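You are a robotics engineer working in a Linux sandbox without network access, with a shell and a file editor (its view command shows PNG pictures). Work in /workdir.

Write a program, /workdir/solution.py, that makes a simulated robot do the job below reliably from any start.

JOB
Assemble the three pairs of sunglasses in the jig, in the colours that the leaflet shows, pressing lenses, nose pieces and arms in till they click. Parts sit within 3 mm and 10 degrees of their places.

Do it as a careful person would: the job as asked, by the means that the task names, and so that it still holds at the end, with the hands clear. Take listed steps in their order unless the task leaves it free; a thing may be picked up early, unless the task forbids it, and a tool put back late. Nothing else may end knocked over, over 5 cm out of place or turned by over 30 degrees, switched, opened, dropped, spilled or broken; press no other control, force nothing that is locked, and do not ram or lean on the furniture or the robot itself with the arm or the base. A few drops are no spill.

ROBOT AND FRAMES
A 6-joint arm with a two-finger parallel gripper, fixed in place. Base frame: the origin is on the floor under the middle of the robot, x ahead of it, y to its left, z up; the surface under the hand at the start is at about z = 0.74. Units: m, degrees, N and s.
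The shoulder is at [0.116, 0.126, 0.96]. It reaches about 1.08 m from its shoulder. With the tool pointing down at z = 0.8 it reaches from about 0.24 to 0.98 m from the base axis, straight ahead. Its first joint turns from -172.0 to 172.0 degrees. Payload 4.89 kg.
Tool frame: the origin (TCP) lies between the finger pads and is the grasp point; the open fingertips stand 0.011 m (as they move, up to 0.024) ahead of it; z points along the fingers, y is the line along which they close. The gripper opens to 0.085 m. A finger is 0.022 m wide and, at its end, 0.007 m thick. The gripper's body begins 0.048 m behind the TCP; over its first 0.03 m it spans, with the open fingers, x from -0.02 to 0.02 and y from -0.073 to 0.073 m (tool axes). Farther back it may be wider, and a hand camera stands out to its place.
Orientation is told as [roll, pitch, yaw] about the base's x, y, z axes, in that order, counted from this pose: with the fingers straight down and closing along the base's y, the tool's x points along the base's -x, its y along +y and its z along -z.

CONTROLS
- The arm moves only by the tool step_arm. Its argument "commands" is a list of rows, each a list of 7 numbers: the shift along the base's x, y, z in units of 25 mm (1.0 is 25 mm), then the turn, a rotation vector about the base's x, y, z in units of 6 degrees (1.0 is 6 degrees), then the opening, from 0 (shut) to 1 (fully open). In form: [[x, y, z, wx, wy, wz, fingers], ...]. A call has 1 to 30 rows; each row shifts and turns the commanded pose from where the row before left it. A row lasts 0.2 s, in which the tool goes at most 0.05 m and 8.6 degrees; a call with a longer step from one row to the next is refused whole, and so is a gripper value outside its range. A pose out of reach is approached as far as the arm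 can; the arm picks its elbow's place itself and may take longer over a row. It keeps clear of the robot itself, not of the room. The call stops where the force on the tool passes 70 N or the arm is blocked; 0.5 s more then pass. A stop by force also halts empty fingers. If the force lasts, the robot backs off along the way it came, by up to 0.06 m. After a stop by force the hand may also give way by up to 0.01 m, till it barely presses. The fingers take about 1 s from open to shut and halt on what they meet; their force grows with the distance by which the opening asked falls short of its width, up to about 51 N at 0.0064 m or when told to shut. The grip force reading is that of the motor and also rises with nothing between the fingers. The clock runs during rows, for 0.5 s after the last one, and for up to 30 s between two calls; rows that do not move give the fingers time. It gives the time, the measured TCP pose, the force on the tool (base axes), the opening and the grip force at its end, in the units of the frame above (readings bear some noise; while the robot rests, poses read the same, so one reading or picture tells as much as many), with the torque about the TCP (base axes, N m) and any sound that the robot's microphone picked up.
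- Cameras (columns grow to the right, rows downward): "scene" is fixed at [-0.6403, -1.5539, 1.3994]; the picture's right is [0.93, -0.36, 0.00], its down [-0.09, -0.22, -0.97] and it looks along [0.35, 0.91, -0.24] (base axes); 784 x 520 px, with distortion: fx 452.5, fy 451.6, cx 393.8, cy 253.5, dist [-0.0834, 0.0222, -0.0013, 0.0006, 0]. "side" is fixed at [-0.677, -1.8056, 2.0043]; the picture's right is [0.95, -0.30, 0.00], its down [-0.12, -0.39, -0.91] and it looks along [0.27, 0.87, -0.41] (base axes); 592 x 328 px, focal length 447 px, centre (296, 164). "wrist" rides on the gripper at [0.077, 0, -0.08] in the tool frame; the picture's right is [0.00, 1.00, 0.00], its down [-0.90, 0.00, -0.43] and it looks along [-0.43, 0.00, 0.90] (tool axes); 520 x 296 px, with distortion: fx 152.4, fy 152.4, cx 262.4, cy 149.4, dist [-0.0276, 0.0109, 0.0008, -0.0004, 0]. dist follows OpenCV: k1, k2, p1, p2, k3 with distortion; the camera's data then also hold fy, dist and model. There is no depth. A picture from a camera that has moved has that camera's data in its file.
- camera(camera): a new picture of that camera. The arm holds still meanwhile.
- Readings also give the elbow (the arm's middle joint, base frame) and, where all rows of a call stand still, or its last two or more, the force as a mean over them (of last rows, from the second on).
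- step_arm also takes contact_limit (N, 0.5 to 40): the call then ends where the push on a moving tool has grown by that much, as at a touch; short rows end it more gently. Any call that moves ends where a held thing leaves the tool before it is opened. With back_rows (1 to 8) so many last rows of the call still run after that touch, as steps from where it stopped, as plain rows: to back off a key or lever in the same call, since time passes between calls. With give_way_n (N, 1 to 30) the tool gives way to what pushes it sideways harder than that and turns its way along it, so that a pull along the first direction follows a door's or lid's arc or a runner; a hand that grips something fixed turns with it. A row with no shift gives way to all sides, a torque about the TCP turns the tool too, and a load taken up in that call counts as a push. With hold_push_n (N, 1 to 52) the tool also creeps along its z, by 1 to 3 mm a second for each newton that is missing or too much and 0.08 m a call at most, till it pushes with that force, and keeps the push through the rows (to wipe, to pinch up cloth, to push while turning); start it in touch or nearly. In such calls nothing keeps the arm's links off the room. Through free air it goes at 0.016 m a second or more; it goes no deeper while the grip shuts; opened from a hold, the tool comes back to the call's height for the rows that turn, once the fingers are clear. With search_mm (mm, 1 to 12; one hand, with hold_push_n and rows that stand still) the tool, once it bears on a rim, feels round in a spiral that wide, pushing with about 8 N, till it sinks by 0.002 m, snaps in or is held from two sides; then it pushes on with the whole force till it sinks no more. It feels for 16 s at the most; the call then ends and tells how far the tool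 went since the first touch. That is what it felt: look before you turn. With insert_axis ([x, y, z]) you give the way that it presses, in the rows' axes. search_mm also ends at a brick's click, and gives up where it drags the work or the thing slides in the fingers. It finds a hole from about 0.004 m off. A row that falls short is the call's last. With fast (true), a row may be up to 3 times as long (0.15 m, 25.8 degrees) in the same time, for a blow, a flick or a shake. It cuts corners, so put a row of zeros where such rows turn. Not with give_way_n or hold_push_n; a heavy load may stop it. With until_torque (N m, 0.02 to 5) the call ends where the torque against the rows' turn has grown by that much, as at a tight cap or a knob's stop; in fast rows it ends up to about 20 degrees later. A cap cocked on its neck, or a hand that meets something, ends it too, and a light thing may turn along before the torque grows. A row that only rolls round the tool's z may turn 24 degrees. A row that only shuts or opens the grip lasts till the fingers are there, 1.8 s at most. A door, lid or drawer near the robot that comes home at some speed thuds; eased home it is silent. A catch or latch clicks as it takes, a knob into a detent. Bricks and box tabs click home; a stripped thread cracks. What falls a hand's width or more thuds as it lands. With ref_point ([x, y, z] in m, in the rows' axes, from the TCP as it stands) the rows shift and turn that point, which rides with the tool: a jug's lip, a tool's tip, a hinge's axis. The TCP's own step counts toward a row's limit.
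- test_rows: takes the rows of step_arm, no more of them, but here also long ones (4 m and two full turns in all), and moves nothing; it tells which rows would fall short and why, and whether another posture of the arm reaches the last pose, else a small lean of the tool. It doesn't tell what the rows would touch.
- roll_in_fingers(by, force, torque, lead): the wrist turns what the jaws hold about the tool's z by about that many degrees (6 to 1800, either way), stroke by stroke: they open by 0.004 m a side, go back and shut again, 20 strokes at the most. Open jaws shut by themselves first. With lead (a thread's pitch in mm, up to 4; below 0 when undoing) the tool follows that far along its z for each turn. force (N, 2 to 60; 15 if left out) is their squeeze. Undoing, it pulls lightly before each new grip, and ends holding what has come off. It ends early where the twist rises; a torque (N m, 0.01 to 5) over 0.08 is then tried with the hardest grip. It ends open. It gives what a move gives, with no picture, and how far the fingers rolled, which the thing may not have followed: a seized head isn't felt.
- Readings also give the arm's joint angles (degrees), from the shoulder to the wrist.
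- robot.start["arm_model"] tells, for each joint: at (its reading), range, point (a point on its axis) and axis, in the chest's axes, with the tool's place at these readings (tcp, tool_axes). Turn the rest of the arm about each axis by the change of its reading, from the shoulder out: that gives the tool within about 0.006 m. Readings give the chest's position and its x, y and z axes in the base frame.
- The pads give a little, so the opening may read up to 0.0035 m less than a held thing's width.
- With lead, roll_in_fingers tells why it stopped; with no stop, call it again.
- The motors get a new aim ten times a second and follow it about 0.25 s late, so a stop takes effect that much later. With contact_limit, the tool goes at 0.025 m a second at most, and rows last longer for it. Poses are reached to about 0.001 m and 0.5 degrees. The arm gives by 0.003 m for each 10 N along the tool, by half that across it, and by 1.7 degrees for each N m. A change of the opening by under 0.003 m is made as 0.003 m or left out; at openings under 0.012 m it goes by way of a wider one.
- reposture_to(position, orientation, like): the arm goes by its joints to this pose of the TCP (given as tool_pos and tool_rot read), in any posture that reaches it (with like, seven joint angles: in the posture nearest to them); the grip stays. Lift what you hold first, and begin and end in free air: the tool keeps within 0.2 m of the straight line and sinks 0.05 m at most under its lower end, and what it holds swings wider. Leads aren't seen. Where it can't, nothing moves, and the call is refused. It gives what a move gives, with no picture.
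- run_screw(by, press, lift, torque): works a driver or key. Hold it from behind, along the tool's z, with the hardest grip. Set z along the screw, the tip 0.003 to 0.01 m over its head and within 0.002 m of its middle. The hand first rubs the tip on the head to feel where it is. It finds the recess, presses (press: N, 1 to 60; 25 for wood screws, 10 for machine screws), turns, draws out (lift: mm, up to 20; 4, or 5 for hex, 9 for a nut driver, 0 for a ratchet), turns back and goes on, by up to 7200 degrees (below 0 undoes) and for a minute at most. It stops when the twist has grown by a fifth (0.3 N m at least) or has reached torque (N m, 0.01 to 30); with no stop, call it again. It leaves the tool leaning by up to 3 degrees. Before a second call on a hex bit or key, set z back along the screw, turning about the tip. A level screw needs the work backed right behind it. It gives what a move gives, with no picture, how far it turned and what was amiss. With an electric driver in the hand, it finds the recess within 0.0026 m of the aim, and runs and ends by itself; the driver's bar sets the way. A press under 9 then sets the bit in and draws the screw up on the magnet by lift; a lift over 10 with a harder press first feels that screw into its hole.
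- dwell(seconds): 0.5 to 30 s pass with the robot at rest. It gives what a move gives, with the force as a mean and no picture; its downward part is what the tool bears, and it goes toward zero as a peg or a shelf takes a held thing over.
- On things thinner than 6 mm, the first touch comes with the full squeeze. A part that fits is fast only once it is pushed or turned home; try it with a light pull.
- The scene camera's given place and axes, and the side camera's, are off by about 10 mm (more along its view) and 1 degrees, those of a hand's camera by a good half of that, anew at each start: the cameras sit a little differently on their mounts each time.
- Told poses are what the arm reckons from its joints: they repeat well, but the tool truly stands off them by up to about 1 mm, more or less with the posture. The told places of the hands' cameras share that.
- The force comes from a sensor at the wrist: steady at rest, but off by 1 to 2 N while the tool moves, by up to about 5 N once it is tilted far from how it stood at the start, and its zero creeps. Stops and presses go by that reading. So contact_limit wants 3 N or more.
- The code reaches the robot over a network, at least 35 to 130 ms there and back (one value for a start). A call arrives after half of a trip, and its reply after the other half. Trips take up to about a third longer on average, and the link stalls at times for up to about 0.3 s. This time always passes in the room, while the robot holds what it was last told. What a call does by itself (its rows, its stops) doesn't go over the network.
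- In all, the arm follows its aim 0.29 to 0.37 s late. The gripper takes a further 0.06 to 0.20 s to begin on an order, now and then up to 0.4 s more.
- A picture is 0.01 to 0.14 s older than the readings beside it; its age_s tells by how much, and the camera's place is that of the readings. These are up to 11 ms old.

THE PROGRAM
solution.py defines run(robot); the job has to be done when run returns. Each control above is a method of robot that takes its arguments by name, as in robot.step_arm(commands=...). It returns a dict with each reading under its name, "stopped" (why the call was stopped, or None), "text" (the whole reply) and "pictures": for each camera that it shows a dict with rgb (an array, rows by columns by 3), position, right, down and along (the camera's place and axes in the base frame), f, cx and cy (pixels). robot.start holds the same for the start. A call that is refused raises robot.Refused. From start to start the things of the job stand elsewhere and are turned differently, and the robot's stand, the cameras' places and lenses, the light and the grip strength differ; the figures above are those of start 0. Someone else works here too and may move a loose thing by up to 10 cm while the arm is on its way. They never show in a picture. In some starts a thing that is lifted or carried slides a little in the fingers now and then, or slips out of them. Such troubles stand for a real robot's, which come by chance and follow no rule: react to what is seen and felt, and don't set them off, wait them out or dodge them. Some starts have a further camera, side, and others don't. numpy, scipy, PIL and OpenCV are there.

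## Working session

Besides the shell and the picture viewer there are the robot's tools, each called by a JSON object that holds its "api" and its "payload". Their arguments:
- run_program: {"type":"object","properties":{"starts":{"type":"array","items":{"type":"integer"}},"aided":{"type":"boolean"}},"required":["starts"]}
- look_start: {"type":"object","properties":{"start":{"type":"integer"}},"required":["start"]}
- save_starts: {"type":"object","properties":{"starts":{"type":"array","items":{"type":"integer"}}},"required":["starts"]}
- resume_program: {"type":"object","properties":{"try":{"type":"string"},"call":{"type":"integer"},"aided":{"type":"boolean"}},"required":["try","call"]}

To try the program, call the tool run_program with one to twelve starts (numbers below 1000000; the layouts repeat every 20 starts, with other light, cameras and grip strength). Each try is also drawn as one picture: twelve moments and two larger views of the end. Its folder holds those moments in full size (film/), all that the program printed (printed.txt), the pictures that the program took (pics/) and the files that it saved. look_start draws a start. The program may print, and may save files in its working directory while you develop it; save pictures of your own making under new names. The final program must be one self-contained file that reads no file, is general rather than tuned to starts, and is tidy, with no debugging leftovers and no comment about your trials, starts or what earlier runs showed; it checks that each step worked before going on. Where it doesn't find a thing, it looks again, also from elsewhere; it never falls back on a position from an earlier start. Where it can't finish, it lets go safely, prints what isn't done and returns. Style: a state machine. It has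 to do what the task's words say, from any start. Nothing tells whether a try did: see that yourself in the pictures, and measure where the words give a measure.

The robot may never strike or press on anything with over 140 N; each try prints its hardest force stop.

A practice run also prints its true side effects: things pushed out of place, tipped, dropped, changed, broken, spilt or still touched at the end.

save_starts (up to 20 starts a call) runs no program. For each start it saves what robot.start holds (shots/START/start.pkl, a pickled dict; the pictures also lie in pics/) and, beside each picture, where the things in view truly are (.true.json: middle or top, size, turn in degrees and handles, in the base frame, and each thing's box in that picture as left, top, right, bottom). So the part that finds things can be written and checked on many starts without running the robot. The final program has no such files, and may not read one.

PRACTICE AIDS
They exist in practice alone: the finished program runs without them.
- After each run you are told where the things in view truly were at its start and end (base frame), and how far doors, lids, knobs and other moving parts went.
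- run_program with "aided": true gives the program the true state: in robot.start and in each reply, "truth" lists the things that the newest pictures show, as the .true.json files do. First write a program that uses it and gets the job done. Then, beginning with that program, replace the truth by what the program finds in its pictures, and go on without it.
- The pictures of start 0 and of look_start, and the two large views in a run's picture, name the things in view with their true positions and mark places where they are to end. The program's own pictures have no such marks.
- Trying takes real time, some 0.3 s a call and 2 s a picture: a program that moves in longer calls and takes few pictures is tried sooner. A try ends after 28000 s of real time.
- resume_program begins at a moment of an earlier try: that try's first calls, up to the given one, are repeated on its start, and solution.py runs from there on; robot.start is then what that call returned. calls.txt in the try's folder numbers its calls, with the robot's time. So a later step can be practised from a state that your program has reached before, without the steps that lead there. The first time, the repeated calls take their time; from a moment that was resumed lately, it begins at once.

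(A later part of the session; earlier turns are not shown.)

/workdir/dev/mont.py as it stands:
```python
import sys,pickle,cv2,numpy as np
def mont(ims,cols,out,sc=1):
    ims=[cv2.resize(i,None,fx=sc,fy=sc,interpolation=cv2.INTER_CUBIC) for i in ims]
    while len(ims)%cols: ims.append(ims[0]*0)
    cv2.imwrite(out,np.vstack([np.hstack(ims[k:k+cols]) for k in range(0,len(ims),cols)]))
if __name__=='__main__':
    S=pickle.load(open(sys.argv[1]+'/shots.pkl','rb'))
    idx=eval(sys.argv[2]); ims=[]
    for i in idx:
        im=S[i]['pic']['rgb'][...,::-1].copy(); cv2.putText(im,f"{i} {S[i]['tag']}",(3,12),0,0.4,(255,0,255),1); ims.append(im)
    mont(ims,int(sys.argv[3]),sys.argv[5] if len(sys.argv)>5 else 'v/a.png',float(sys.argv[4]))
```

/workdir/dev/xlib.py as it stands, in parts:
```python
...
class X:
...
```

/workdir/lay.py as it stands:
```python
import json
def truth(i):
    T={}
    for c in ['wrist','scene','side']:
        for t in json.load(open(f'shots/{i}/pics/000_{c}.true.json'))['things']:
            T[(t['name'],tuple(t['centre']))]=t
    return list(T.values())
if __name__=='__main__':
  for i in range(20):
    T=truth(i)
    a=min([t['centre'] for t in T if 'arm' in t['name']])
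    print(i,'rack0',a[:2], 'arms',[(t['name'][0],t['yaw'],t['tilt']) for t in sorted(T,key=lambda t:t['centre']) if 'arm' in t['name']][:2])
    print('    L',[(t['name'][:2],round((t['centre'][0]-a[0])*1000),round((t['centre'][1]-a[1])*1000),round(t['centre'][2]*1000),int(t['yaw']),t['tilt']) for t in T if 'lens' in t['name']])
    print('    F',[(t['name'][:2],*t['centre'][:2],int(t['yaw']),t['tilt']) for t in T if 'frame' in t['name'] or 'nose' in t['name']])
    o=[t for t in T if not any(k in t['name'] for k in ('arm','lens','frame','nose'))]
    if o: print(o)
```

{"api": "run_program", "payload": {"starts": [0,7,18], "aided": true}}

```text
start 0: the program ran to its end; ended at 139 s after 114 calls; force stops 0; side effects: none; picture: runs/004_start0/film.png
truly, at the start (base frame, m): black frame middle [0.517, 0.097, 0.747], turned -91.0 degrees; red frame middle [0.656, 0.114, 0.747], turned 25.0 degrees; white frame middle [0.851, 0.084, 0.747], turned 99.0 degrees; green lens middle [0.647, -0.308, 0.749], turned -90.0 degrees; green lens middle [0.702, -0.392, 0.763], turned -93.0 degrees; brown lens middle [0.616, -0.396, 0.763], turned -97.0 degrees; brown lens middle [0.785, -0.322, 0.763], turned -90.0 degrees; blue lens middle [0.708, -0.315, 0.763], turned -98.0 degrees; blue lens middle [0.789, -0.388, 0.763], turned -88.0 degrees; nose piece middle [0.629, 0.316, 0.745], turned 172.0 degrees; nose piece middle [0.61, 0.367, 0.745], turned -48.0 degrees; nose piece middle [0.862, -0.021, 0.745], turned 60.0 degrees; black arm middle [0.76, -0.511, 0.814], turned 0.0 degrees; black arm middle [0.64, -0.511, 0.814], turned 0.0 degrees; red arm middle [0.6, -0.511, 0.814], turned 0.0 degrees; red arm middle [0.72, -0.511, 0.814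], turned 0.0 degrees
truly, at the end (base frame, m): black frame middle [0.517, 0.097, 0.747], turned -91.0 degrees; red frame middle [0.656, 0.114, 0.747], turned 25.0 degrees; white frame middle [0.851, 0.084, 0.747], turned 99.0 degrees; green lens middle [0.647, -0.308, 0.749], turned -90.0 degrees; green lens middle [0.702, -0.392, 0.763], turned -93.0 degrees; brown lens middle [0.616, -0.396, 0.763], turned -97.0 degrees; brown lens middle [0.785, -0.322, 0.763], turned -90.0 degrees; blue lens middle [0.708, -0.315, 0.763], turned -98.0 degrees; blue lens middle [0.789, -0.388, 0.763], turned -88.0 degrees; black arm middle [0.76, -0.511, 0.814], turned 0.0 degrees; black arm middle [0.64, -0.511, 0.814], turned 0.0 degrees; red arm middle [0.6, -0.511, 0.814], turned 0.0 degrees; red arm middle [0.72, -0.511, 0.814], turned 0.0 degrees; white arm middle [0.68, -0.511, 0.814], turned 0.0 degrees; white arm middle [0.8, -0.511, 0.814], turned 0.0 degrees
 as much as was asked; the commanded pose now lies on the row's line, as far along as the tool got"]
 122.6 [0.6197, -0.1005, 0.7707] [0.1, 0.1, -0.3] F [-0.8, 0.2, 0.4] M [-0.03, -0.12, 0.01] o 0.0502 0.1 None ['mean force: [-0.61, 0.19, 0.37]', "joints allow a turn about the tool's z of: [190.0, -150.0]"]
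 123.9 [0.6197, -0.1005, 0.7706] [0.0, 0.0, -0.3] F [-2.0, 0.8, 4.9] M [-0.05, -0.1, 0.01] o 0.0502 0.1 None ['mean force: [-1.86, 0.75, 4.89]', "joints allow a turn about the tool's z of: [190.0, -150.0]"]
 125.2 [0.6197, -0.1006, 0.7706] [0.0, 0.0, -0.3] F [-3.2, 1.0, 10.1] M [-0.02, -0.06, 0.01] o 0.0505 1.4 None ['mean force: [-3.12, 0.89, 9.77]', "joints allow a turn about the tool's z of: [190.0, -150.0]"]
above 127.8 [0.6205, -0.0995, 0.7849] [0.0, 0.0, 0.2] F [-0.4, 0.0, 0.1] M [0.0, -0.08, -0.01] o 0.0848 0.0 None ['mean force: [-0.41, -0.08, -0.05]', "joints allow a turn about the tool's z of: [190.0, -150.0]"]
 133.7 [0.62, -0.0998, 0.7607] [0.0, 0.0, -0.3] F [-0.3, 0.0, 0.7] M [-0.05, -0.11, 0.02] o 0.0851 0.1 stopped in row 27: the force on the tool changed by as much as was asked; the commanded pose now lies on the row's line, as far along as the tool got ["joints allow a turn about the tool's z of: [190.0, -150.0]", "stopped in row 27: the force on the tool changed by as much as was asked; the commanded pose now lies on the row's line, as far along as the tool got"]
touch 133.7 [0.62, -0.0998, 0.7607] [0.0, 0.0, -0.3] F [-0.3, 0.0, 0.7] M [-0.05, -0.11, 0.02] o 0.0851 0.1 stopped in row 27: the force on the tool changed by as much as was asked; the commanded pose now lies on the row's line, as far along as the tool got ["joints allow a turn about the tool's z of: [190.0, -150.0]", "stopped in row 27: the force on the tool changed by as much as was asked; the commanded pose now lies on the row's line, as far along as the tool got"]
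 135.1 [0.62, -0.0998, 0.7608] [0.0, 0.0, -0.3] F [-0.4, 0.0, 0.6] M [-0.02, -0.09, 0.0] o 0.0848 0.3 None ['mean force: [-0.47, 0.06, 0.59]', "joints allow a turn about the tool's z of: [190.0, -150.0]"]
 136.3 [0.62, -0.0998, 0.7606] [0.0, 0.0, -0.3] F [-1.5, 0.5, 5.2] M [-0.03, -0.07, -0.01] o 0.0851 1.5 None ['mean force: [-1.52, 0.48, 4.91]', "joints allow a turn about the tool's z of: [190.0, -150.0]"]
 137.7 [0.62, -0.0999, 0.7605] [0.0, 0.0, -0.3] F [-2.7, 1.0, 10.2] M [-0.01, -0.02, 0.01] o 0.0855 3.2 None ['mean force: [-2.81, 0.77, 9.87]', "joints allow a turn about the tool's z of: [190.0, -150.0]"]

start 7: the program ran to its end; ended at 137 s after 114 calls; force stops 0; side effects: none; picture: runs/004_start7/film.png
truly, at the start (base frame, m): black frame middle [0.877, -0.033, 0.747], turned -101.0 degrees; red frame middle [0.572, 0.501, 0.747], turned -176.0 degrees; white frame middle [0.834, 0.216, 0.747], turned -9.0 degrees; green lens middle [0.596, -0.21, 0.749], turned -92.0 degrees; green lens middle [0.649, -0.293, 0.763], turned -102.0 degrees; brown lens middle [0.572, -0.282, 0.763], turned -106.0 degrees; brown lens middle [0.713, -0.215, 0.758], turned -90.0 degrees; blue lens middle [0.65, -0.223, 0.763], turned -90.0 degrees; blue lens middle [0.735, -0.288, 0.763], turned -90.0 degrees; nose piece middle [0.644, 0.143, 0.745], turned 55.0 degrees; nose piece middle [0.558, 0.246, 0.745], turned -16.0 degrees; nose piece middle [0.756, 0.32, 0.745], turned 56.0 degrees; black arm middle [0.71, -0.411, 0.814], turned 0.0 degrees; black arm middle [0.59, -0.411, 0.814], turned 0.0 degrees; red arm middle [0.55, -0.411, 0.814], turned 0.0 degrees; red arm middle [0.67, -0.411, 0.814], turned 0.0 degrees
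truly, at the end (base frame, m): black frame middle [0.877, -0.033, 0.747], turned -101.0 degrees; red frame middle [0.572, 0.501, 0.747], turned -176.0 degrees; white frame middle [0.834, 0.216, 0.747], turned -9.0 degrees; green lens middle [0.596, -0.21, 0.749], turned -92.0 degrees; green lens middle [0.649, -0.293, 0.763], turned -102.0 degrees; brown lens middle [0.572, -0.282, 0.763], turned -106.0 degrees; brown lens middle [0.713, -0.215, 0.758], turned -90.0 degrees; blue lens middle [0.65, -0.223, 0.763], turned -90.0 degrees; blue lens middle [0.735, -0.288, 0.763], turned -90.0 degrees; nose piece middle [0.644, 0.143, 0.745], turned 55.0 degrees; nose piece middle [0.756, 0.32, 0.745], turned 56.0 degrees; black arm middle [0.71, -0.411, 0.814], turned 0.0 degrees; black arm middle [0.59, -0.411, 0.814], turned 0.0 degrees; red arm middle [0.55, -0.411, 0.814], turned 0.0 degrees; red arm middle [0.67, -0.411, 0.814], turned 0.0 degrees; white arm middle [0.63, -0.411, 0.814], turned 0.0 degrees
 the tool changed by as much as was asked; the commanded pose now lies on the row's line, as far along as the tool got"]
 121.0 [0.5702, 0.0001, 0.7706] [-0.1, -0.3, 0.1] F [-0.1, 0.0, 0.6] M [0.0, 0.0, 0.02] o 0.05 0.0 None ['mean force: [-0.12, 0.03, 0.48]', "joints allow a turn about the tool's z of: [190.0, -160.0]"]
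 122.2 [0.5703, 0.0001, 0.7705] [0.0, -0.2, 0.1] F [-1.0, 0.0, 5.5] M [0.05, 0.05, 0.02] o 0.05 0.4 None ['mean force: [-1.03, 0.06, 5.27]', "joints allow a turn about the tool's z of: [190.0, -160.0]"]
 123.5 [0.5703, -0.0, 0.7704] [0.0, -0.1, 0.1] F [-2.0, 0.5, 10.8] M [0.05, 0.12, 0.0] o 0.0504 0.9 None ['mean force: [-1.98, 0.47, 10.46]', "joints allow a turn about the tool's z of: [190.0, -160.0]"]
above 126.0 [0.5699, -0.0002, 0.785] [0.0, -0.1, 0.1] F [0.0, 0.2, 0.1] M [-0.02, -0.03, -0.02] o 0.0848 0.1 None ['mean force: [-0.08, 0.42, 0.2]', "joints allow a turn about the tool's z of: [190.0, -160.0]"]
 132.1 [0.5703, -0.0003, 0.7607] [0.0, 0.0, 0.1] F [0.0, 0.3, 0.9] M [-0.02, -0.01, -0.01] o 0.0848 0.1 stopped in row 27: the force on the tool changed by as much as was asked; the commanded pose now lies on the row's line, as far along as the tool got ["joints allow a turn about the tool's z of: [190.0, -160.0]", "stopped in row 27: the force on the tool changed by as much as was asked; the commanded pose now lies on the row's line, as far along as the tool got"]
touch 132.1 [0.5703, -0.0003, 0.7607] [0.0, 0.0, 0.1] F [0.0, 0.3, 0.9] M [-0.02, -0.01, -0.01] o 0.0848 0.1 stopped in row 27: the force on the tool changed by as much as was asked; the commanded pose now lies on the row's line, as far along as the tool got ["joints allow a turn about the tool's z of: [190.0, -160.0]", "stopped in row 27: the force on the tool changed by as much as was asked; the commanded pose now lies on the row's line, as far along as the tool got"]
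 133.3 [0.5703, -0.0003, 0.7608] [0.0, -0.1, 0.1] F [-0.3, 0.5, 0.8] M [-0.05, -0.02, 0.0] o 0.0848 0.1 None ['mean force: [-0.13, 0.32, 0.8]', "joints allow a turn about the tool's z of: [190.0, -160.0]"]
 134.6 [0.5703, -0.0004, 0.7606] [0.0, 0.0, 0.1] F [-1.3, 0.3, 5.5] M [0.0, 0.02, 0.0] o 0.0851 1.7 None ['mean force: [-1.06, 0.41, 5.33]', "joints allow a turn about the tool's z of: [190.0, -160.0]"]
 135.9 [0.5703, -0.0005, 0.7605] [0.1, 0.0, 0.1] F [-2.3, 0.5, 10.8] M [0.02, 0.1, 0.02] o 0.0857 1.9 None ['mean force: [-2.44, 0.6, 10.72]', "joints allow a turn about the tool's z of: [190.0, -160.0]"]

start 18: the program ran to its end; ended at 146 s after 114 calls; force stops 0; side effects: none; picture: runs/004_start18/film.png
truly, at the start (base frame, m): black frame middle [0.617, 0.235, 0.747], turned -77.0 degrees; red frame middle [0.474, 0.213, 0.747], turned -34.0 degrees; white frame middle [0.745, 0.114, 0.747], turned -172.0 degrees; green lens middle [0.515, -0.222, 0.763], turned -90.0 degrees; green lens middle [0.6, -0.287, 0.763], turned -90.0 degrees; brown lens middle [0.511, -0.291, 0.763], turned -85.0 degrees; brown lens middle [0.685, -0.222, 0.763], turned -90.0 degrees; blue lens middle [0.574, -0.21, 0.757], turned -97.0 degrees; blue lens middle [0.685, -0.287, 0.763], turned -90.0 degrees; nose piece middle [0.513, 0.402, 0.745], turned 42.0 degrees; nose piece middle [0.469, -0.008, 0.745], turned 4.0 degrees; nose piece middle [0.654, 0.393, 0.745], turned 72.0 degrees; black arm middle [0.66, -0.411, 0.814], turned 0.0 degrees; black arm middle [0.54, -0.411, 0.814], turned 0.0 degrees; red arm middle [0.5, -0.411, 0.814], turned 0.0 degrees; red arm middle [0.62, -0.411, 0.814], turned 0.0 degrees
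truly, at the end (base frame, m): black frame middle [0.617, 0.235, 0.747], turned -77.0 degrees; red frame middle [0.474, 0.213, 0.747], turned -34.0 degrees; white frame middle [0.745, 0.114, 0.747], turned -172.0 degrees; green lens middle [0.515, -0.222, 0.763], turned -90.0 degrees; green lens middle [0.6, -0.287, 0.763], turned -90.0 degrees; brown lens middle [0.511, -0.291, 0.763], turned -85.0 degrees; brown lens middle [0.685, -0.222, 0.763], turned -90.0 degrees; blue lens middle [0.574, -0.21, 0.757], turned -97.0 degrees; blue lens middle [0.685, -0.287, 0.763], turned -90.0 degrees; nose piece middle [0.469, -0.008, 0.745], turned 4.0 degrees; black arm middle [0.66, -0.411, 0.814], turned 0.0 degrees; black arm middle [0.54, -0.411, 0.814], turned 0.0 degrees; red arm middle [0.5, -0.411, 0.814], turned 0.0 degrees; red arm middle [0.62, -0.411, 0.814], turned 0.0 degrees; white arm middle [0.58, -0.411, 0.814], turned 0.0 degrees; white arm middle [0.7, -0.411, 0.814], turned 0.0 degrees
ool changed by as much as was asked; the commanded pose now lies on the row's line, as far along as the tool got"]
 128.7 [0.5201, 0.0003, 0.771] [-0.1, 0.1, 0.2] F [-0.3, -0.9, 0.0] M [0.17, -0.05, 0.0] o 0.0499 0.2 None ['mean force: [-0.39, -1.1, 0.2]', "joints allow a turn about the tool's z of: [190.0, -150.0]"]
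 130.1 [0.5201, 0.0002, 0.7709] [0.0, 0.0, 0.2] F [-1.7, -1.6, 5.2] M [0.27, -0.08, 0.02] o 0.0499 0.6 None ['mean force: [-1.63, -1.44, 5.05]', "joints allow a turn about the tool's z of: [190.0, -150.0]"]
 131.4 [0.5201, 0.0002, 0.7708] [0.0, 0.0, 0.2] F [-3.0, -0.9, 10.8] M [0.29, -0.05, 0.02] o 0.0504 1.4 None ['mean force: [-2.85, -0.73, 10.59]', "joints allow a turn about the tool's z of: [190.0, -150.0]"]
above 134.2 [0.5203, 0.0002, 0.7851] [0.0, 0.0, 0.2] F [0.4, -1.0, 0.0] M [0.15, 0.04, 0.0] o 0.0849 0.1 None ['mean force: [0.34, -1.0, -0.29]', "joints allow a turn about the tool's z of: [190.0, -150.0]"]
 140.3 [0.5199, 0.0001, 0.761] [0.0, 0.0, -0.3] F [-0.1, -1.9, 0.7] M [0.28, 0.01, 0.02] o 0.0851 0.2 stopped in row 28: the force on the tool changed by as much as was asked; the commanded pose now lies on the row's line, as far along as the tool got ["joints allow a turn about the tool's z of: [190.0, -150.0]", "stopped in row 28: the force on the tool changed by as much as was asked; the commanded pose now lies on the row's line, as far along as the tool got"]
touch 140.3 [0.5199, 0.0001, 0.761] [0.0, 0.0, -0.3] F [-0.1, -1.9, 0.7] M [0.28, 0.01, 0.02] o 0.0851 0.2 stopped in row 28: the force on the tool changed by as much as was asked; the commanded pose now lies on the row's line, as far along as the tool got ["joints allow a turn about the tool's z of: [190.0, -150.0]", "stopped in row 28: the force on the tool changed by as much as was asked; the commanded pose now lies on the row's line, as far along as the tool got"]
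 141.7 [0.5199, 0.0001, 0.761] [0.0, 0.1, -0.3] F [0.0, -2.0, 0.3] M [0.3, 0.03, 0.01] o 0.0849 0.1 None ['mean force: [0.17, -1.91, 0.35]', "joints allow a turn about the tool's z of: [190.0, -150.0]"]
 143.0 [0.5199, 0.0, 0.7608] [0.0, 0.0, -0.3] F [-0.9, -2.0, 5.1] M [0.32, 0.03, 0.02] o 0.0851 1.1 None ['mean force: [-0.77, -1.86, 5.0]', "joints allow a turn about the tool's z of: [190.0, -150.0]"]
 144.5 [0.5199, -0.0001, 0.7607] [0.0, 0.0, -0.3] F [-2.3, -1.9, 10.8] M [0.38, 0.08, 0.02] o 0.0856 1.7 None ['mean force: [-2.26, -1.65, 10.79]', "joints allow a turn about the tool's z of: [190.0, -150.0]"]
```

```bash
cd /workdir; cut -c1-125 runs/004_start0/printed.txt | sed 's/None.*//' | awk 'NR<=34 || /touch/'; for s in 7 18; do grep touch runs/004_start$s/printed.txt | cut -c1-60; done; python3 -c "
import pickle,cv2,numpy as np,sys
sys.path.insert(0,'dev');from mont import mont
ims=[]
for s in (0,7,18):
    S=pickle.load(open(f'runs/004_start{s}/shots.pkl','rb'))
    ims+= [S[2]['pic']['rgb'][40:140,180:340,::-1],S[21]['pic']['rgb'][150:250,180:340,::-1]]
mont(ims,2,'v/a.png',4.5)
"
```

```text
 45.0 [0.6596, -0.0996, 0.7999] [0.1, -0.1, 0.3] F [-0.4, -0.1, 0.2] M [0.03, -0.06, -0.01] o 0.0851 0.0 
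 46.7 [0.6596, -0.0996, 0.7999] [0.1, -0.1, -0.2] F [-0.3, 0.1, 0.2] M [0.0, -0.03, 0.0] o 0.0604 0.1 
 48.5 [0.6596, -0.0996, 0.7999] [0.1, -0.1, -0.2] F [-0.2, 0.1, 0.2] M [0.0, -0.02, 0.0] o 0.0452 0.0 
 50.0 [0.6596, -0.0996, 0.7999] [0.1, -0.1, -0.2] F [-0.3, 0.2, 0.3] M [-0.03, -0.04, -0.01] o 0.0363 0.0 
 51.8 [0.6596, -0.0996, 0.7999] [0.1, -0.1, -0.2] F [-0.2, 0.3, 0.4] M [-0.04, -0.03, -0.02] o 0.0205 0.1 
 53.4 [0.6596, -0.0996, 0.7999] [0.1, -0.1, -0.2] F [-0.3, -0.1, 0.3] M [0.02, -0.04, -0.01] o 0.0125 0.0 
 55.0 [0.6596, -0.0996, 0.7999] [0.1, -0.1, -0.2] F [-0.1, 0.0, 0.5] M [0.01, -0.02, -0.01] o 0.005 0.0 
 56.5 [0.6596, -0.0996, 0.7999] [0.1, -0.1, -0.2] F [-0.2, 0.0, 0.3] M [0.01, -0.02, 0.0] o 0.0 41.1 
[ 0.5843 -0.0989  0.8793] [0.0042 1.     0.0038] [ 0.4327  0.0016 -0.9015] 0.037
 57.5 [0.6596, -0.0996, 0.7999] [0.1, -0.1, -0.2] F [-0.3, 0.0, 0.1] M [0.0, -0.03, -0.01] o 0.0 40.7 
[ 0.5843 -0.0989  0.8793] [0.0042 1.     0.0038] [ 0.4327  0.0016 -0.9015] 0.047
 58.5 [0.6596, -0.0996, 0.7999] [0.1, -0.1, -0.2] F [-0.2, -0.1, 0.1] M [0.02, -0.03, -0.01] o 0.0 41.1 
[ 0.5843 -0.0989  0.8793] [0.0042 1.     0.0038] [ 0.4327  0.0016 -0.9015] 0.033
 59.4 [0.6596, -0.0996, 0.7999] [0.1, -0.1, -0.2] F [-0.3, 0.2, 0.1] M [-0.01, -0.04, -0.01] o 0.0 40.4 
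[ 0.5843 -0.0989  0.8793] [0.0042 1.     0.0038] [ 0.4327  0.0016 -0.9015] 0.019
 60.4 [0.6596, -0.0996, 0.7999] [0.1, -0.1, -0.2] F [-0.3, 0.1, 0.2] M [0.0, -0.04, -0.01] o 0.0 41.1 
 61.3 [0.6596, -0.0996, 0.7999] [0.1, -0.1, -0.2] F [-0.3, 0.2, 0.3] M [-0.02, -0.05, -0.01] o 0.0 41.0 
 62.2 [0.6596, -0.0996, 0.7999] [0.1, -0.1, -0.2] F [-0.3, 0.1, 0.3] M [0.01, -0.05, -0.01] o 0.0 41.6 
 63.1 [0.6607, -0.0999, 0.8003] [0.1, -0.1, -0.2] F [-0.3, 0.4, 0.0] M [-0.04, -0.04, 0.0] o 0.0 40.8 
 64.0 [0.6607, -0.0999, 0.8002] [0.1, -0.1, -0.2] F [-0.4, 0.3, 0.1] M [-0.03, -0.06, 0.0] o 0.0 41.1 
 64.9 [0.6607, -0.0999, 0.8003] [0.1, -0.1, -0.2] F [-0.6, 0.3, 0.0] M [-0.03, -0.09, 0.0] o 0.0 41.5 
 65.8 [0.6611, -0.0991, 0.8] [0.1, -0.1, -0.2] F [-0.2, 0.2, 0.3] M [-0.02, -0.04, 0.0] o 0.0 41.3 
 66.8 [0.6611, -0.0991, 0.8] [0.1, -0.1, -0.2] F [-0.3, 0.1, 0.0] M [-0.01, -0.07, 0.0] o 0.0 41.0 
 67.7 [0.6609, -0.1001, 0.8002] [0.1, -0.1, -0.2] F [-0.1, 0.4, 0.1] M [-0.06, -0.03, 0.0] o 0.0 41.0 
 68.5 [0.6609, -0.1, 0.8002] [0.1, -0.1, -0.2] F [-0.3, 0.3, 0.2] M [-0.03, -0.07, 0.0] o 0.0 40.9 
 69.5 [0.6609, -0.1, 0.8002] [0.1, -0.1, -0.2] F [-0.1, 0.2, 0.1] M [-0.02, -0.03, -0.01] o 0.0 41.0 
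 70.3 [0.6609, -0.1, 0.8002] [0.1, -0.1, -0.2] F [-0.1, 0.0, 0.4] M [-0.01, -0.03, 0.0] o 0.0 41.2 
 71.2 [0.6609, -0.1, 0.8002] [0.1, -0.1, -0.2] F [-0.2, 0.1, 0.2] M [-0.01, -0.04, 0.0] o 0.0 41.2 
 72.2 [0.6616, -0.1004, 0.8003] [0.1, -0.1, 0.3] F [-0.3, 0.3, 0.3] M [-0.02, -0.05, 0.01] o 0.0 40.7 
 73.1 [0.6616, -0.1004, 0.8003] [0.1, -0.1, 0.3] F [-0.3, 0.2, 0.2] M [-0.01, -0.08, 0.01] o 0.0 40.9 
 74.0 [0.6617, -0.1004, 0.8003] [0.1, -0.1, 0.7] F [-0.4, 0.1, 0.2] M [0.01, -0.08, 0.01] o 0.0 41.2 
 74.9 [0.6617, -0.1004, 0.8003] [0.1, -0.1, 0.8] F [-0.2, 0.1, 0.3] M [0.01, -0.05, 0.01] o 0.0 40.7 
 75.8 [0.6617, -0.1004, 0.8003] [0.1, -0.1, 0.8] F [-0.2, 0.5, 0.2] M [-0.04, -0.04, 0.01] o 0.0 41.0 
 76.7 [0.6617, -0.1005, 0.8004] [0.1, -0.1, 1.3] F [0.0, 0.2, 0.3] M [-0.01, -0.01, 0.01] o 0.0 40.9 
touch 81.9 [0.6197, -0.0708, 0.774] [-0.3, 0.1, -0.2] F [0.2, 0.0, 0.6] M [-0.01, 0.02, 0.02] o 0.0 40.5 stopped in row 14: t
touch 91.6 [0.6207, -0.0698, 0.7743] [0.0, 0.0, 0.1] F [-0.5, 0.3, 0.4] M [-0.02, -0.09, 0.02] o 0.0119 0.0 stopped in row 13
touch 101.4 [0.6207, -0.0699, 0.774] [0.0, 0.0, 0.1] F [0.0, 0.1, -0.1] M [-0.02, -0.05, 0.0] o 0.0201 0.1 stopped in row 14:
touch 110.9 [0.6198, -0.07, 0.7765] [0.0, 0.0, -0.4] F [0.1, 0.6, 0.3] M [-0.07, 0.03, 0.02] o 0.038 0.1 stopped in row 12: t
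touch 121.3 [0.6197, -0.1004, 0.7707] [0.0, 0.1, -0.3] F [-0.4, 0.2, 0.4] M [-0.04, -0.07, 0.01] o 0.0502 0.1 stopped in row 
touch 133.7 [0.62, -0.0998, 0.7607] [0.0, 0.0, -0.3] F [-0.3, 0.0, 0.7] M [-0.05, -0.11, 0.02] o 0.0851 0.1 stopped in row 27
touch 81.0 [0.5697, 0.0295, 0.7736] [-0.2, 0.1, 0.3] F [-0.2
touch 90.6 [0.5702, 0.0303, 0.7739] [-0.1, 0.0, -0.2] F [0.0
touch 100.4 [0.5699, 0.0296, 0.7736] [0.3, -0.1, 0.1] F [-0.
touch 109.4 [0.5701, 0.0305, 0.7761] [0.1, 0.0, 0.1] F [-0.1
touch 119.7 [0.5702, 0.0001, 0.7706] [0.0, -0.2, 0.1] F [0.2
touch 132.1 [0.5703, -0.0003, 0.7607] [0.0, 0.0, 0.1] F [0.0
touch 86.8 [0.5198, 0.0301, 0.774] [0.1, 0.3, 0.0] F [-0.6, 
touch 96.8 [0.5198, 0.0299, 0.7744] [0.1, 0.1, 0.0] F [0.4, 
touch 106.8 [0.5197, 0.03, 0.7743] [-0.5, -0.3, 0.0] F [0.8,
touch 116.6 [0.5202, 0.0297, 0.7765] [0.3, 0.1, 0.1] F [0.6,
touch 127.4 [0.5201, 0.0003, 0.771] [-0.1, 0.1, 0.2] F [-0.4
touch 140.3 [0.5199, 0.0001, 0.761] [0.0, 0.0, -0.3] F [-0.1
```

View /workdir/v/a.png

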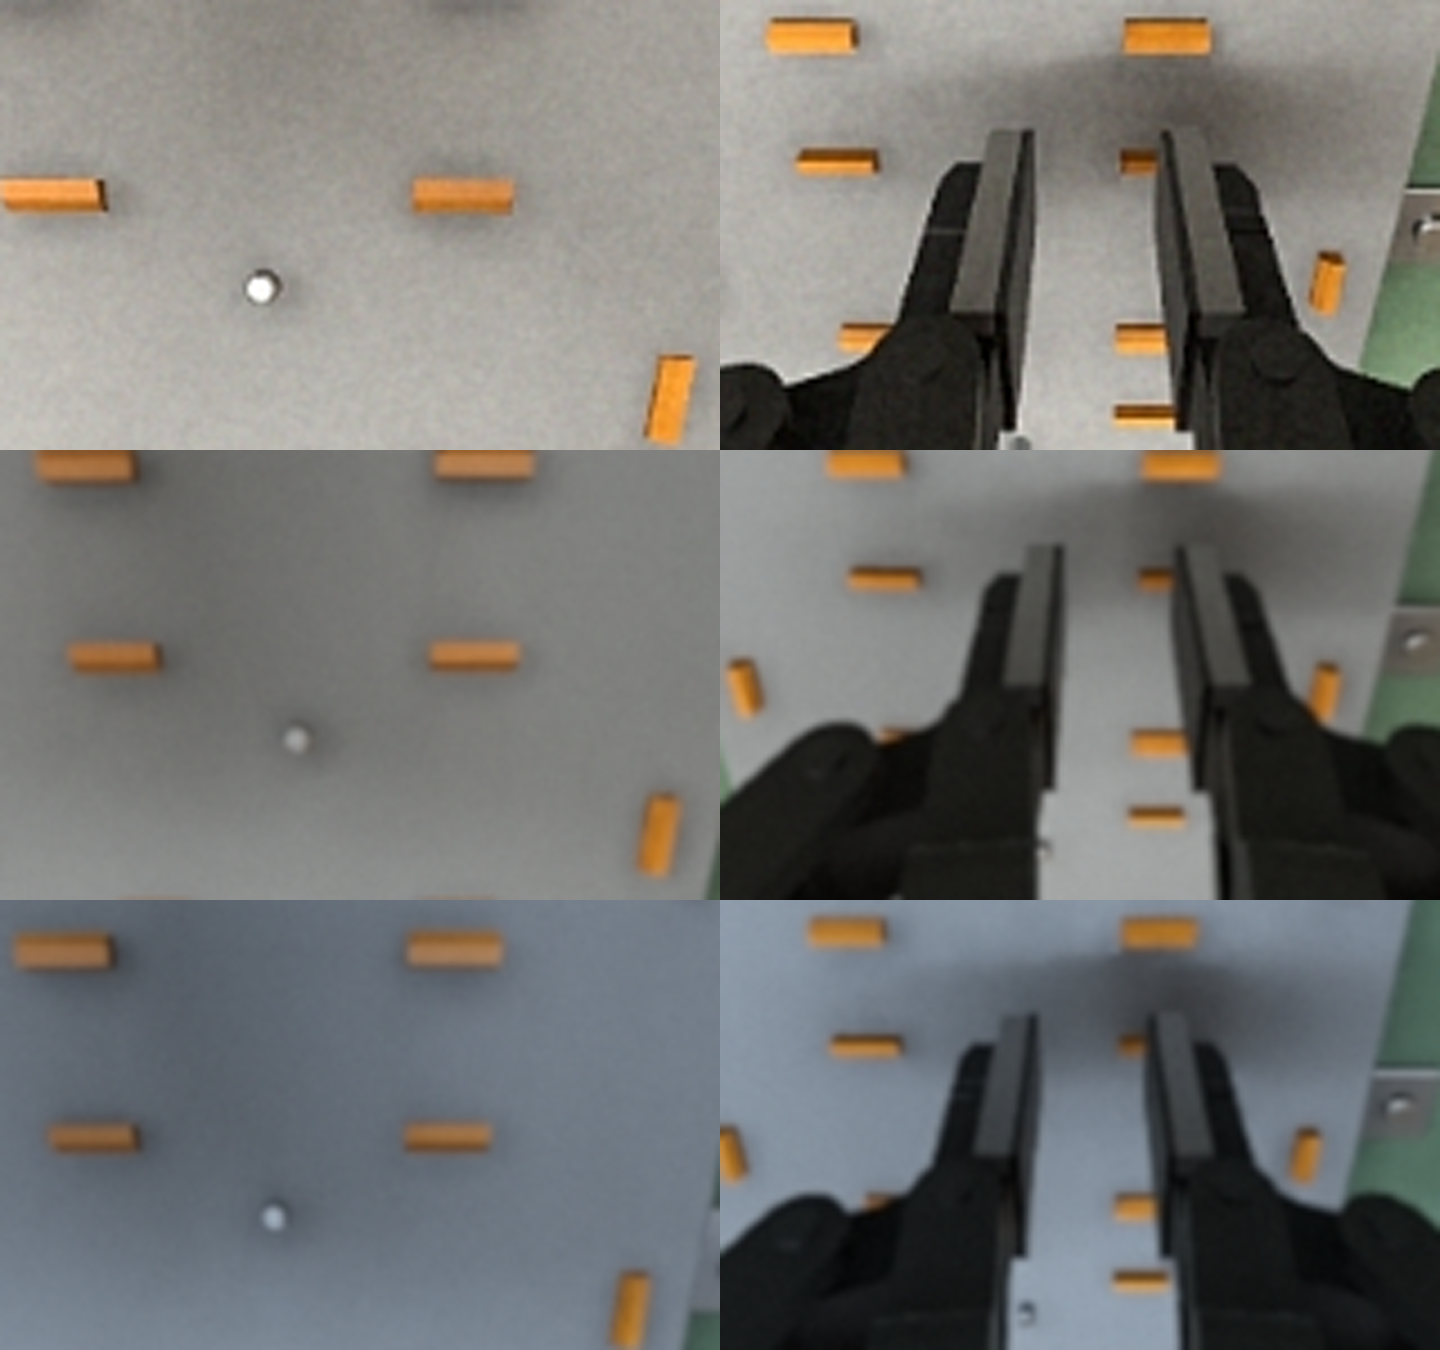

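```bash
cd /workdir && cat > dev/cal0.py <<'E'
import pickle,cv2,numpy as np,sys
from scipy.spatial.transform import Rotation as Rot
from scipy.optimize import least_squares
from scipy import ndimage as ndi
np.set_printoptions(precision=3,suppress=True,linewidth=160)
def told(pic):
    R=np.array([pic['right'],pic['down'],pic['along']]).T
    return Rot.from_matrix(R).as_matrix(),np.array(pic['position'])*1000
def proj(pic,R,t,X,dk=np.zeros(5)):
    Y=(X-t)@R; x=Y[...,0]/Y[...,2]; y=Y[...,1]/Y[...,2]
    k1,k2,p1,p2,k3=pic['dist']; k1+=dk[3];k2+=dk[4]; r2=x*x+y*y; k=1+k1*r2+k2*r2*r2
    return np.stack([pic['cx']+dk[1]+(pic['f']+dk[0])*(x*k+2*p1*x*y+p2*(r2+2*x*x)),pic['cy']+dk[2]+(pic['fy']+dk[0])*(y*k+p1*(r2+2*y*y)+2*p2*x*y)],-1)
def rays(pic,R,uv):
    K=np.array([[pic['f'],0,pic['cx']],[0,pic['fy'],pic['cy']],[0,0,1]])
    n=cv2.undistortPointsIter(np.array(uv,float).reshape(-1,1,2),K,pic['dist'],None,None,(3,40,1e-9)).reshape(-1,2)
    return np.c_[n,np.ones(len(n))]@R.T
def back(pic,R,t,uv,z):
    d=rays(pic,R,uv); return t+d*((z-t[2])/d[:,2])[:,None]
def cam(pic,m):
    R,t=told(pic); return R@Rot.from_rotvec(m[3:6],degrees=True).as_matrix(),t+R@m[:3]
def blobs(pic):
    im=pic['rgb'].astype(float); c=np.log((im[...,0]+10)/(im[...,2]+10))
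    th=ndi.white_tophat(ndi.gaussian_filter(c,0.7),15)
    lab,n=ndi.label((th>0.35)&(im[...,0]>im[...,1]*1.1)); out=[]
    for i,s in enumerate(ndi.find_objects(lab)):
        if s[0].start<6 or s[1].start<6 or s[0].stop>290 or s[1].stop>514: continue
        s=(slice(s[0].start-5,s[0].stop+5),slice(s[1].start-5,s[1].stop+5)); m=lab[s]==i+1
        if m.sum()<8 or m.sum()>900: continue
        d=ndi.distance_transform_edt(~m); ring=(d>2.5)&(d<4.6); P=im[s]
        bg=np.median(P[ring],0)
        if P[ring].sum(1).min()<0.55*bg.sum() or np.ptp(np.percentile(c[s][ring],[3,97]))>0.2: continue
        w=(P[...,0]/bg[0]-P[...,2]/bg[2]); 
        a=np.clip(1-P[...,2]/bg[2],0,1); w=np.clip((a/np.percentile(a[m],70)-0.25)/0.5,0,1)*(d<2.1)
        y,x=ndi.center_of_mass(w); out.append([x+s[1].start,y+s[0].start])
    return np.array(out)
if __name__=='__main__':
    S=pickle.load(open('runs/004_start0/shots.pkl','rb'))
    for i in (1,11):
        p=S[i]['pic']; X=back(p,*told(p),blobs(p),752)[:,:2]-[700,-100]
        print(X[np.argsort(X[:,0])].T.round(1))
E
python3 dev/cal0.py
```

```text
[[-75.2 -75.  -54.9 -54.6 -21.6 -21.4  14.7  15.4  35.   35.4  67.8  68.8 104.4 105.4 124.9 125.1]
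 [-97.4  60.9  17.3 -54.6 -54.6  16.7 -98.1  60.6 -55.   17.  -55.1  16.6 -98.8  60.1 -55.5  16.4]]
[[-110.7 -110.6  -73.9  -73.9  -54.2  -54.   -20.1  -19.6   15.8   16.7   36.1   36.5   68.5   69.2  105.5  107.1  126.3  126.7]
 [  14.6  -56.5  -99.4   57.8  -56.7   14.1  -57.1   14.  -100.3   57.1  -58.    14.1  -58.3   13.6 -101.6   57.4  -58.2   13.8]]
```

```bash
cd /workdir && cat > dev/cal1.py <<'E'
from cal0 import *
from lay import truth
L0=np.array([[n+a,b,752] for n in (-90,0,90) for a,b in [(-28,-35.5),(-28,35.5),(9,-79),(9,79),(28,-35.5),(28,35.5)]],float)
res={}
for s in (0,7,18):
    S=[a for a in pickle.load(open(f'runs/004_start{s}/shots.pkl','rb')) if a['tag']=='jig']
    a=np.array(min([t['centre'] for t in truth(s) if 'arm' in t['name']]))*1000
    J=np.array([a[0]+100,a[1]+391,0])
    obs=[]
    for k,sh in enumerate(S):
        p=sh['pic']; uv=blobs(p); X=back(p,*told(p),uv,752)
        D=np.linalg.norm(X[:,None]-(L0+J),axis=2); j=D.argmin(1); ok=D.min(1)<16
        obs.append((p,uv[ok],j[ok]))
    for mode in (0,1):
      def f(v):
        L=L0+J+v[11:].reshape(-1,3)
        return np.concatenate([(proj(p,*cam(p,v),L[j],v[6:11]*mode)-uv).ravel() for p,uv,j in obs]+[v[6:11]*1e-3])
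      r=least_squares(f,np.zeros(11+54),loss='soft_l1',f_scale=0.4)
      print(s,[len(o[1]) for o in obs],'\n',r.x[:11],'med',np.median(abs(r.fun)),r.fun.std())
      if mode==0:
        print((L0+r.x[11:].reshape(-1,3)).T.round(1)); res[s]=r.x[:6]
        L=L0+J+r.x[11:].reshape(-1,3)
        for p,uv,j in obs[:8]:
            if len(j)<6: continue
            q=least_squares(lambda v:(proj(p,*cam(p,r.x[:6]+v),L[j])-uv).ravel(),np.zeros(6),loss='soft_l1',f_scale=0.3)
            if s==0: print('   ',q.x,np.median(abs(q.fun)))
pickle.dump(res,open('dev/mounts.pkl','wb'))
E
cp lay.py dev/; python3 dev/cal1.py
```

```text
0 [16, 13, 9, 16, 16, 12, 14, 13, 16, 14, 18, 13, 9, 13, 16, 11] 
 [-1.266 -6.268 11.525 -0.259 -0.107 -0.254  0.    -0.     0.    -0.    -0.   ] med 0.18556318737695676 0.401834597358467
[[-106.6 -106.6  -71.7  -71.5  -52.9  -52.6  -21.2  -21.2   13.2   13.6   32.    31.9   63.    63.2   97.9   98.2  117.3  117. ]
 [ -33.6   34.4  -74.3   75.3  -33.5   34.2  -33.6   34.2  -74.6   75.1  -33.7   34.1  -33.9   34.2  -74.9   75.2  -34.    34.1]
 [ 750.2  750.7  750.3  750.6  750.   750.7  750.1  750.5  750.1  750.7  750.5  751.   750.5  750.4  750.8  750.7  750.7  751. ]]
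    [ 0.597  0.213 -0.108  0.076 -0.18  -0.027] 0.11486970238440541
    [-0.495  0.541  0.25   0.222  0.19   0.059] 0.10597306883963142
    [-0.916 -0.814  0.342 -0.235  0.43   0.115] 0.09392482892872067
    [ 0.233  0.029 -0.047  0.004 -0.078  0.03 ] 0.14569517657137254
    [ 0.488  0.075 -0.167  0.056 -0.098 -0.053] 0.14358190756814793
    [ 0.615 -0.4   -0.035 -0.199 -0.147 -0.018] 0.07474446282178349
    [-0.521  1.659 -0.622  0.452  0.169 -0.216] 0.16499574096162917
    [-0.272 -0.045 -0.164 -0.1    0.068  0.038] 0.10415347420715193
0 [16, 13, 9, 16, 16, 12, 14, 13, 16, 14, 18, 13, 9, 13, 16, 11] 
 [-1.3   -6.458 11.732 -0.046 -0.097 -0.265 -0.519 -0.016 -0.837  0.002  0.   ] med 0.17574940809356576 0.3955878375381317
7 [14, 11, 15, 13, 11, 11, 11, 10, 13, 12, 12, 14, 9, 17, 16, 13] 
 [-5.156 -2.575 -4.45  -0.24  -0.325  0.026 -0.     0.    -0.    -0.    -0.   ] med 0.18200216111648615 0.35748926706264267
[[-107.6 -106.9  -72.5  -72.1  -53.   -52.8  -21.9  -21.7   12.9   13.    31.6   31.6   62.6   62.8   97.3   97.5  116.7  116.6]
 [ -34.1   33.9  -75.    75.2  -33.9   33.9  -33.8   34.   -74.7   75.   -33.9   34.   -34.    34.1  -74.8   75.   -34.    34. ]
 [ 750.5  751.1  750.7  750.3  750.2  751.   749.8  750.1  750.5  750.1  750.2  750.5  750.1  750.   750.9  750.4  750.6  750.5]]
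7 [14, 11, 15, 13, 11, 11, 11, 10, 13, 12, 12, 14, 9, 17, 16, 13] 
 [-5.461 -2.554 -5.116 -0.037 -0.382  0.052  0.227 -0.473 -0.559  0.007 -0.001] med 0.1708656703542033 0.34641629172876726
18 [12, 11, 13, 10, 11, 13, 14, 11, 15, 13, 16, 11, 12, 15, 13, 13] 
 [-1.076 -5.969 -7.458  0.104  0.151  0.087 -0.    -0.     0.    -0.    -0.   ] med 0.19666858114462116 3.910415463929499
[[-107.3 -107.3  -72.5  -71.2  -52.8  -52.6  -21.5  -21.4   13.5   13.7   32.3   32.2   63.3   63.4   98.3   98.3  117.6  117.3]
 [ -34.    34.5  -75.6   75.2  -33.9   34.2  -34.    34.2  -75.    75.1  -34.    34.   -34.    34.1  -75.2   75.1  -34.1   34. ]
 [ 750.2  750.2  749.5  750.6  749.9  750.2  749.9  750.   750.6  750.6  750.4  751.   750.6  750.4  751.   750.9  750.9  751.1]]
18 [12, 11, 13, 10, 11, 13, 14, 11, 15, 13, 16, 11, 12, 15, 13, 13] 
 [-1.107 -5.846 -8.867  0.187  0.136  0.097  0.914 -0.07  -0.113  0.008 -0.   ] med 0.1818555578677774 3.91098262014953
```

```bash
cd /workdir && cat > dev/rect.py <<'E'
from cal0 import *
from mont import mont
def rect(pic,m,c,yaw,w,h,res=0.1,grid=5,axes=None):
    R,t=cam(pic,m); a=np.radians(yaw)
    ex,ey=(np.array([np.cos(a),np.sin(a),0]),np.array([-np.sin(a),np.cos(a),0])) if axes is None else map(np.array,axes)
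    u,v=np.meshgrid(np.arange(-w/2,w/2,res),-np.arange(-h/2,h/2,res))
    uv=proj(pic,R,t,np.array(c)+u[...,None]*ex+v[...,None]*ey).astype(np.float32)
    im=cv2.remap(pic['rgb'][...,::-1].copy(),uv[...,0],uv[...,1],cv2.INTER_LANCZOS4)
    if grid:
      for x in np.arange(-100,101,grid):
        for y in np.arange(-100,101,grid):
            cv2.circle(im,(int(round((x+w/2)/res)),int(round((h/2-y)/res))),2 if (x==0 or y==0) else 1,(255,0,255) if x%10==0 and y%10==0 else (255,0,0),-1)
    return im
if __name__=='__main__':
    m=pickle.load(open('dev/mounts.pkl','rb'))[0]
    S=pickle.load(open('runs/003_start0/shots.pkl','rb'))
    mont([rect(S[16]['pic'],m,[851,84,745],99,160,56),rect(S[13]['pic'],m,[517,97,745],-91,160,56),
      np.hstack([rect(S[20]['pic'],m,[616,-396,765],-97,60,56),rect(S[20]['pic'],m,[647,-308,751],-90,60,56),rect(S[18]['pic'],m,[629,316,749],172,25,35,res=0.0625)])],1,'v/a.png')
E
python3 dev/rect.py
```

```text
(no output)
```

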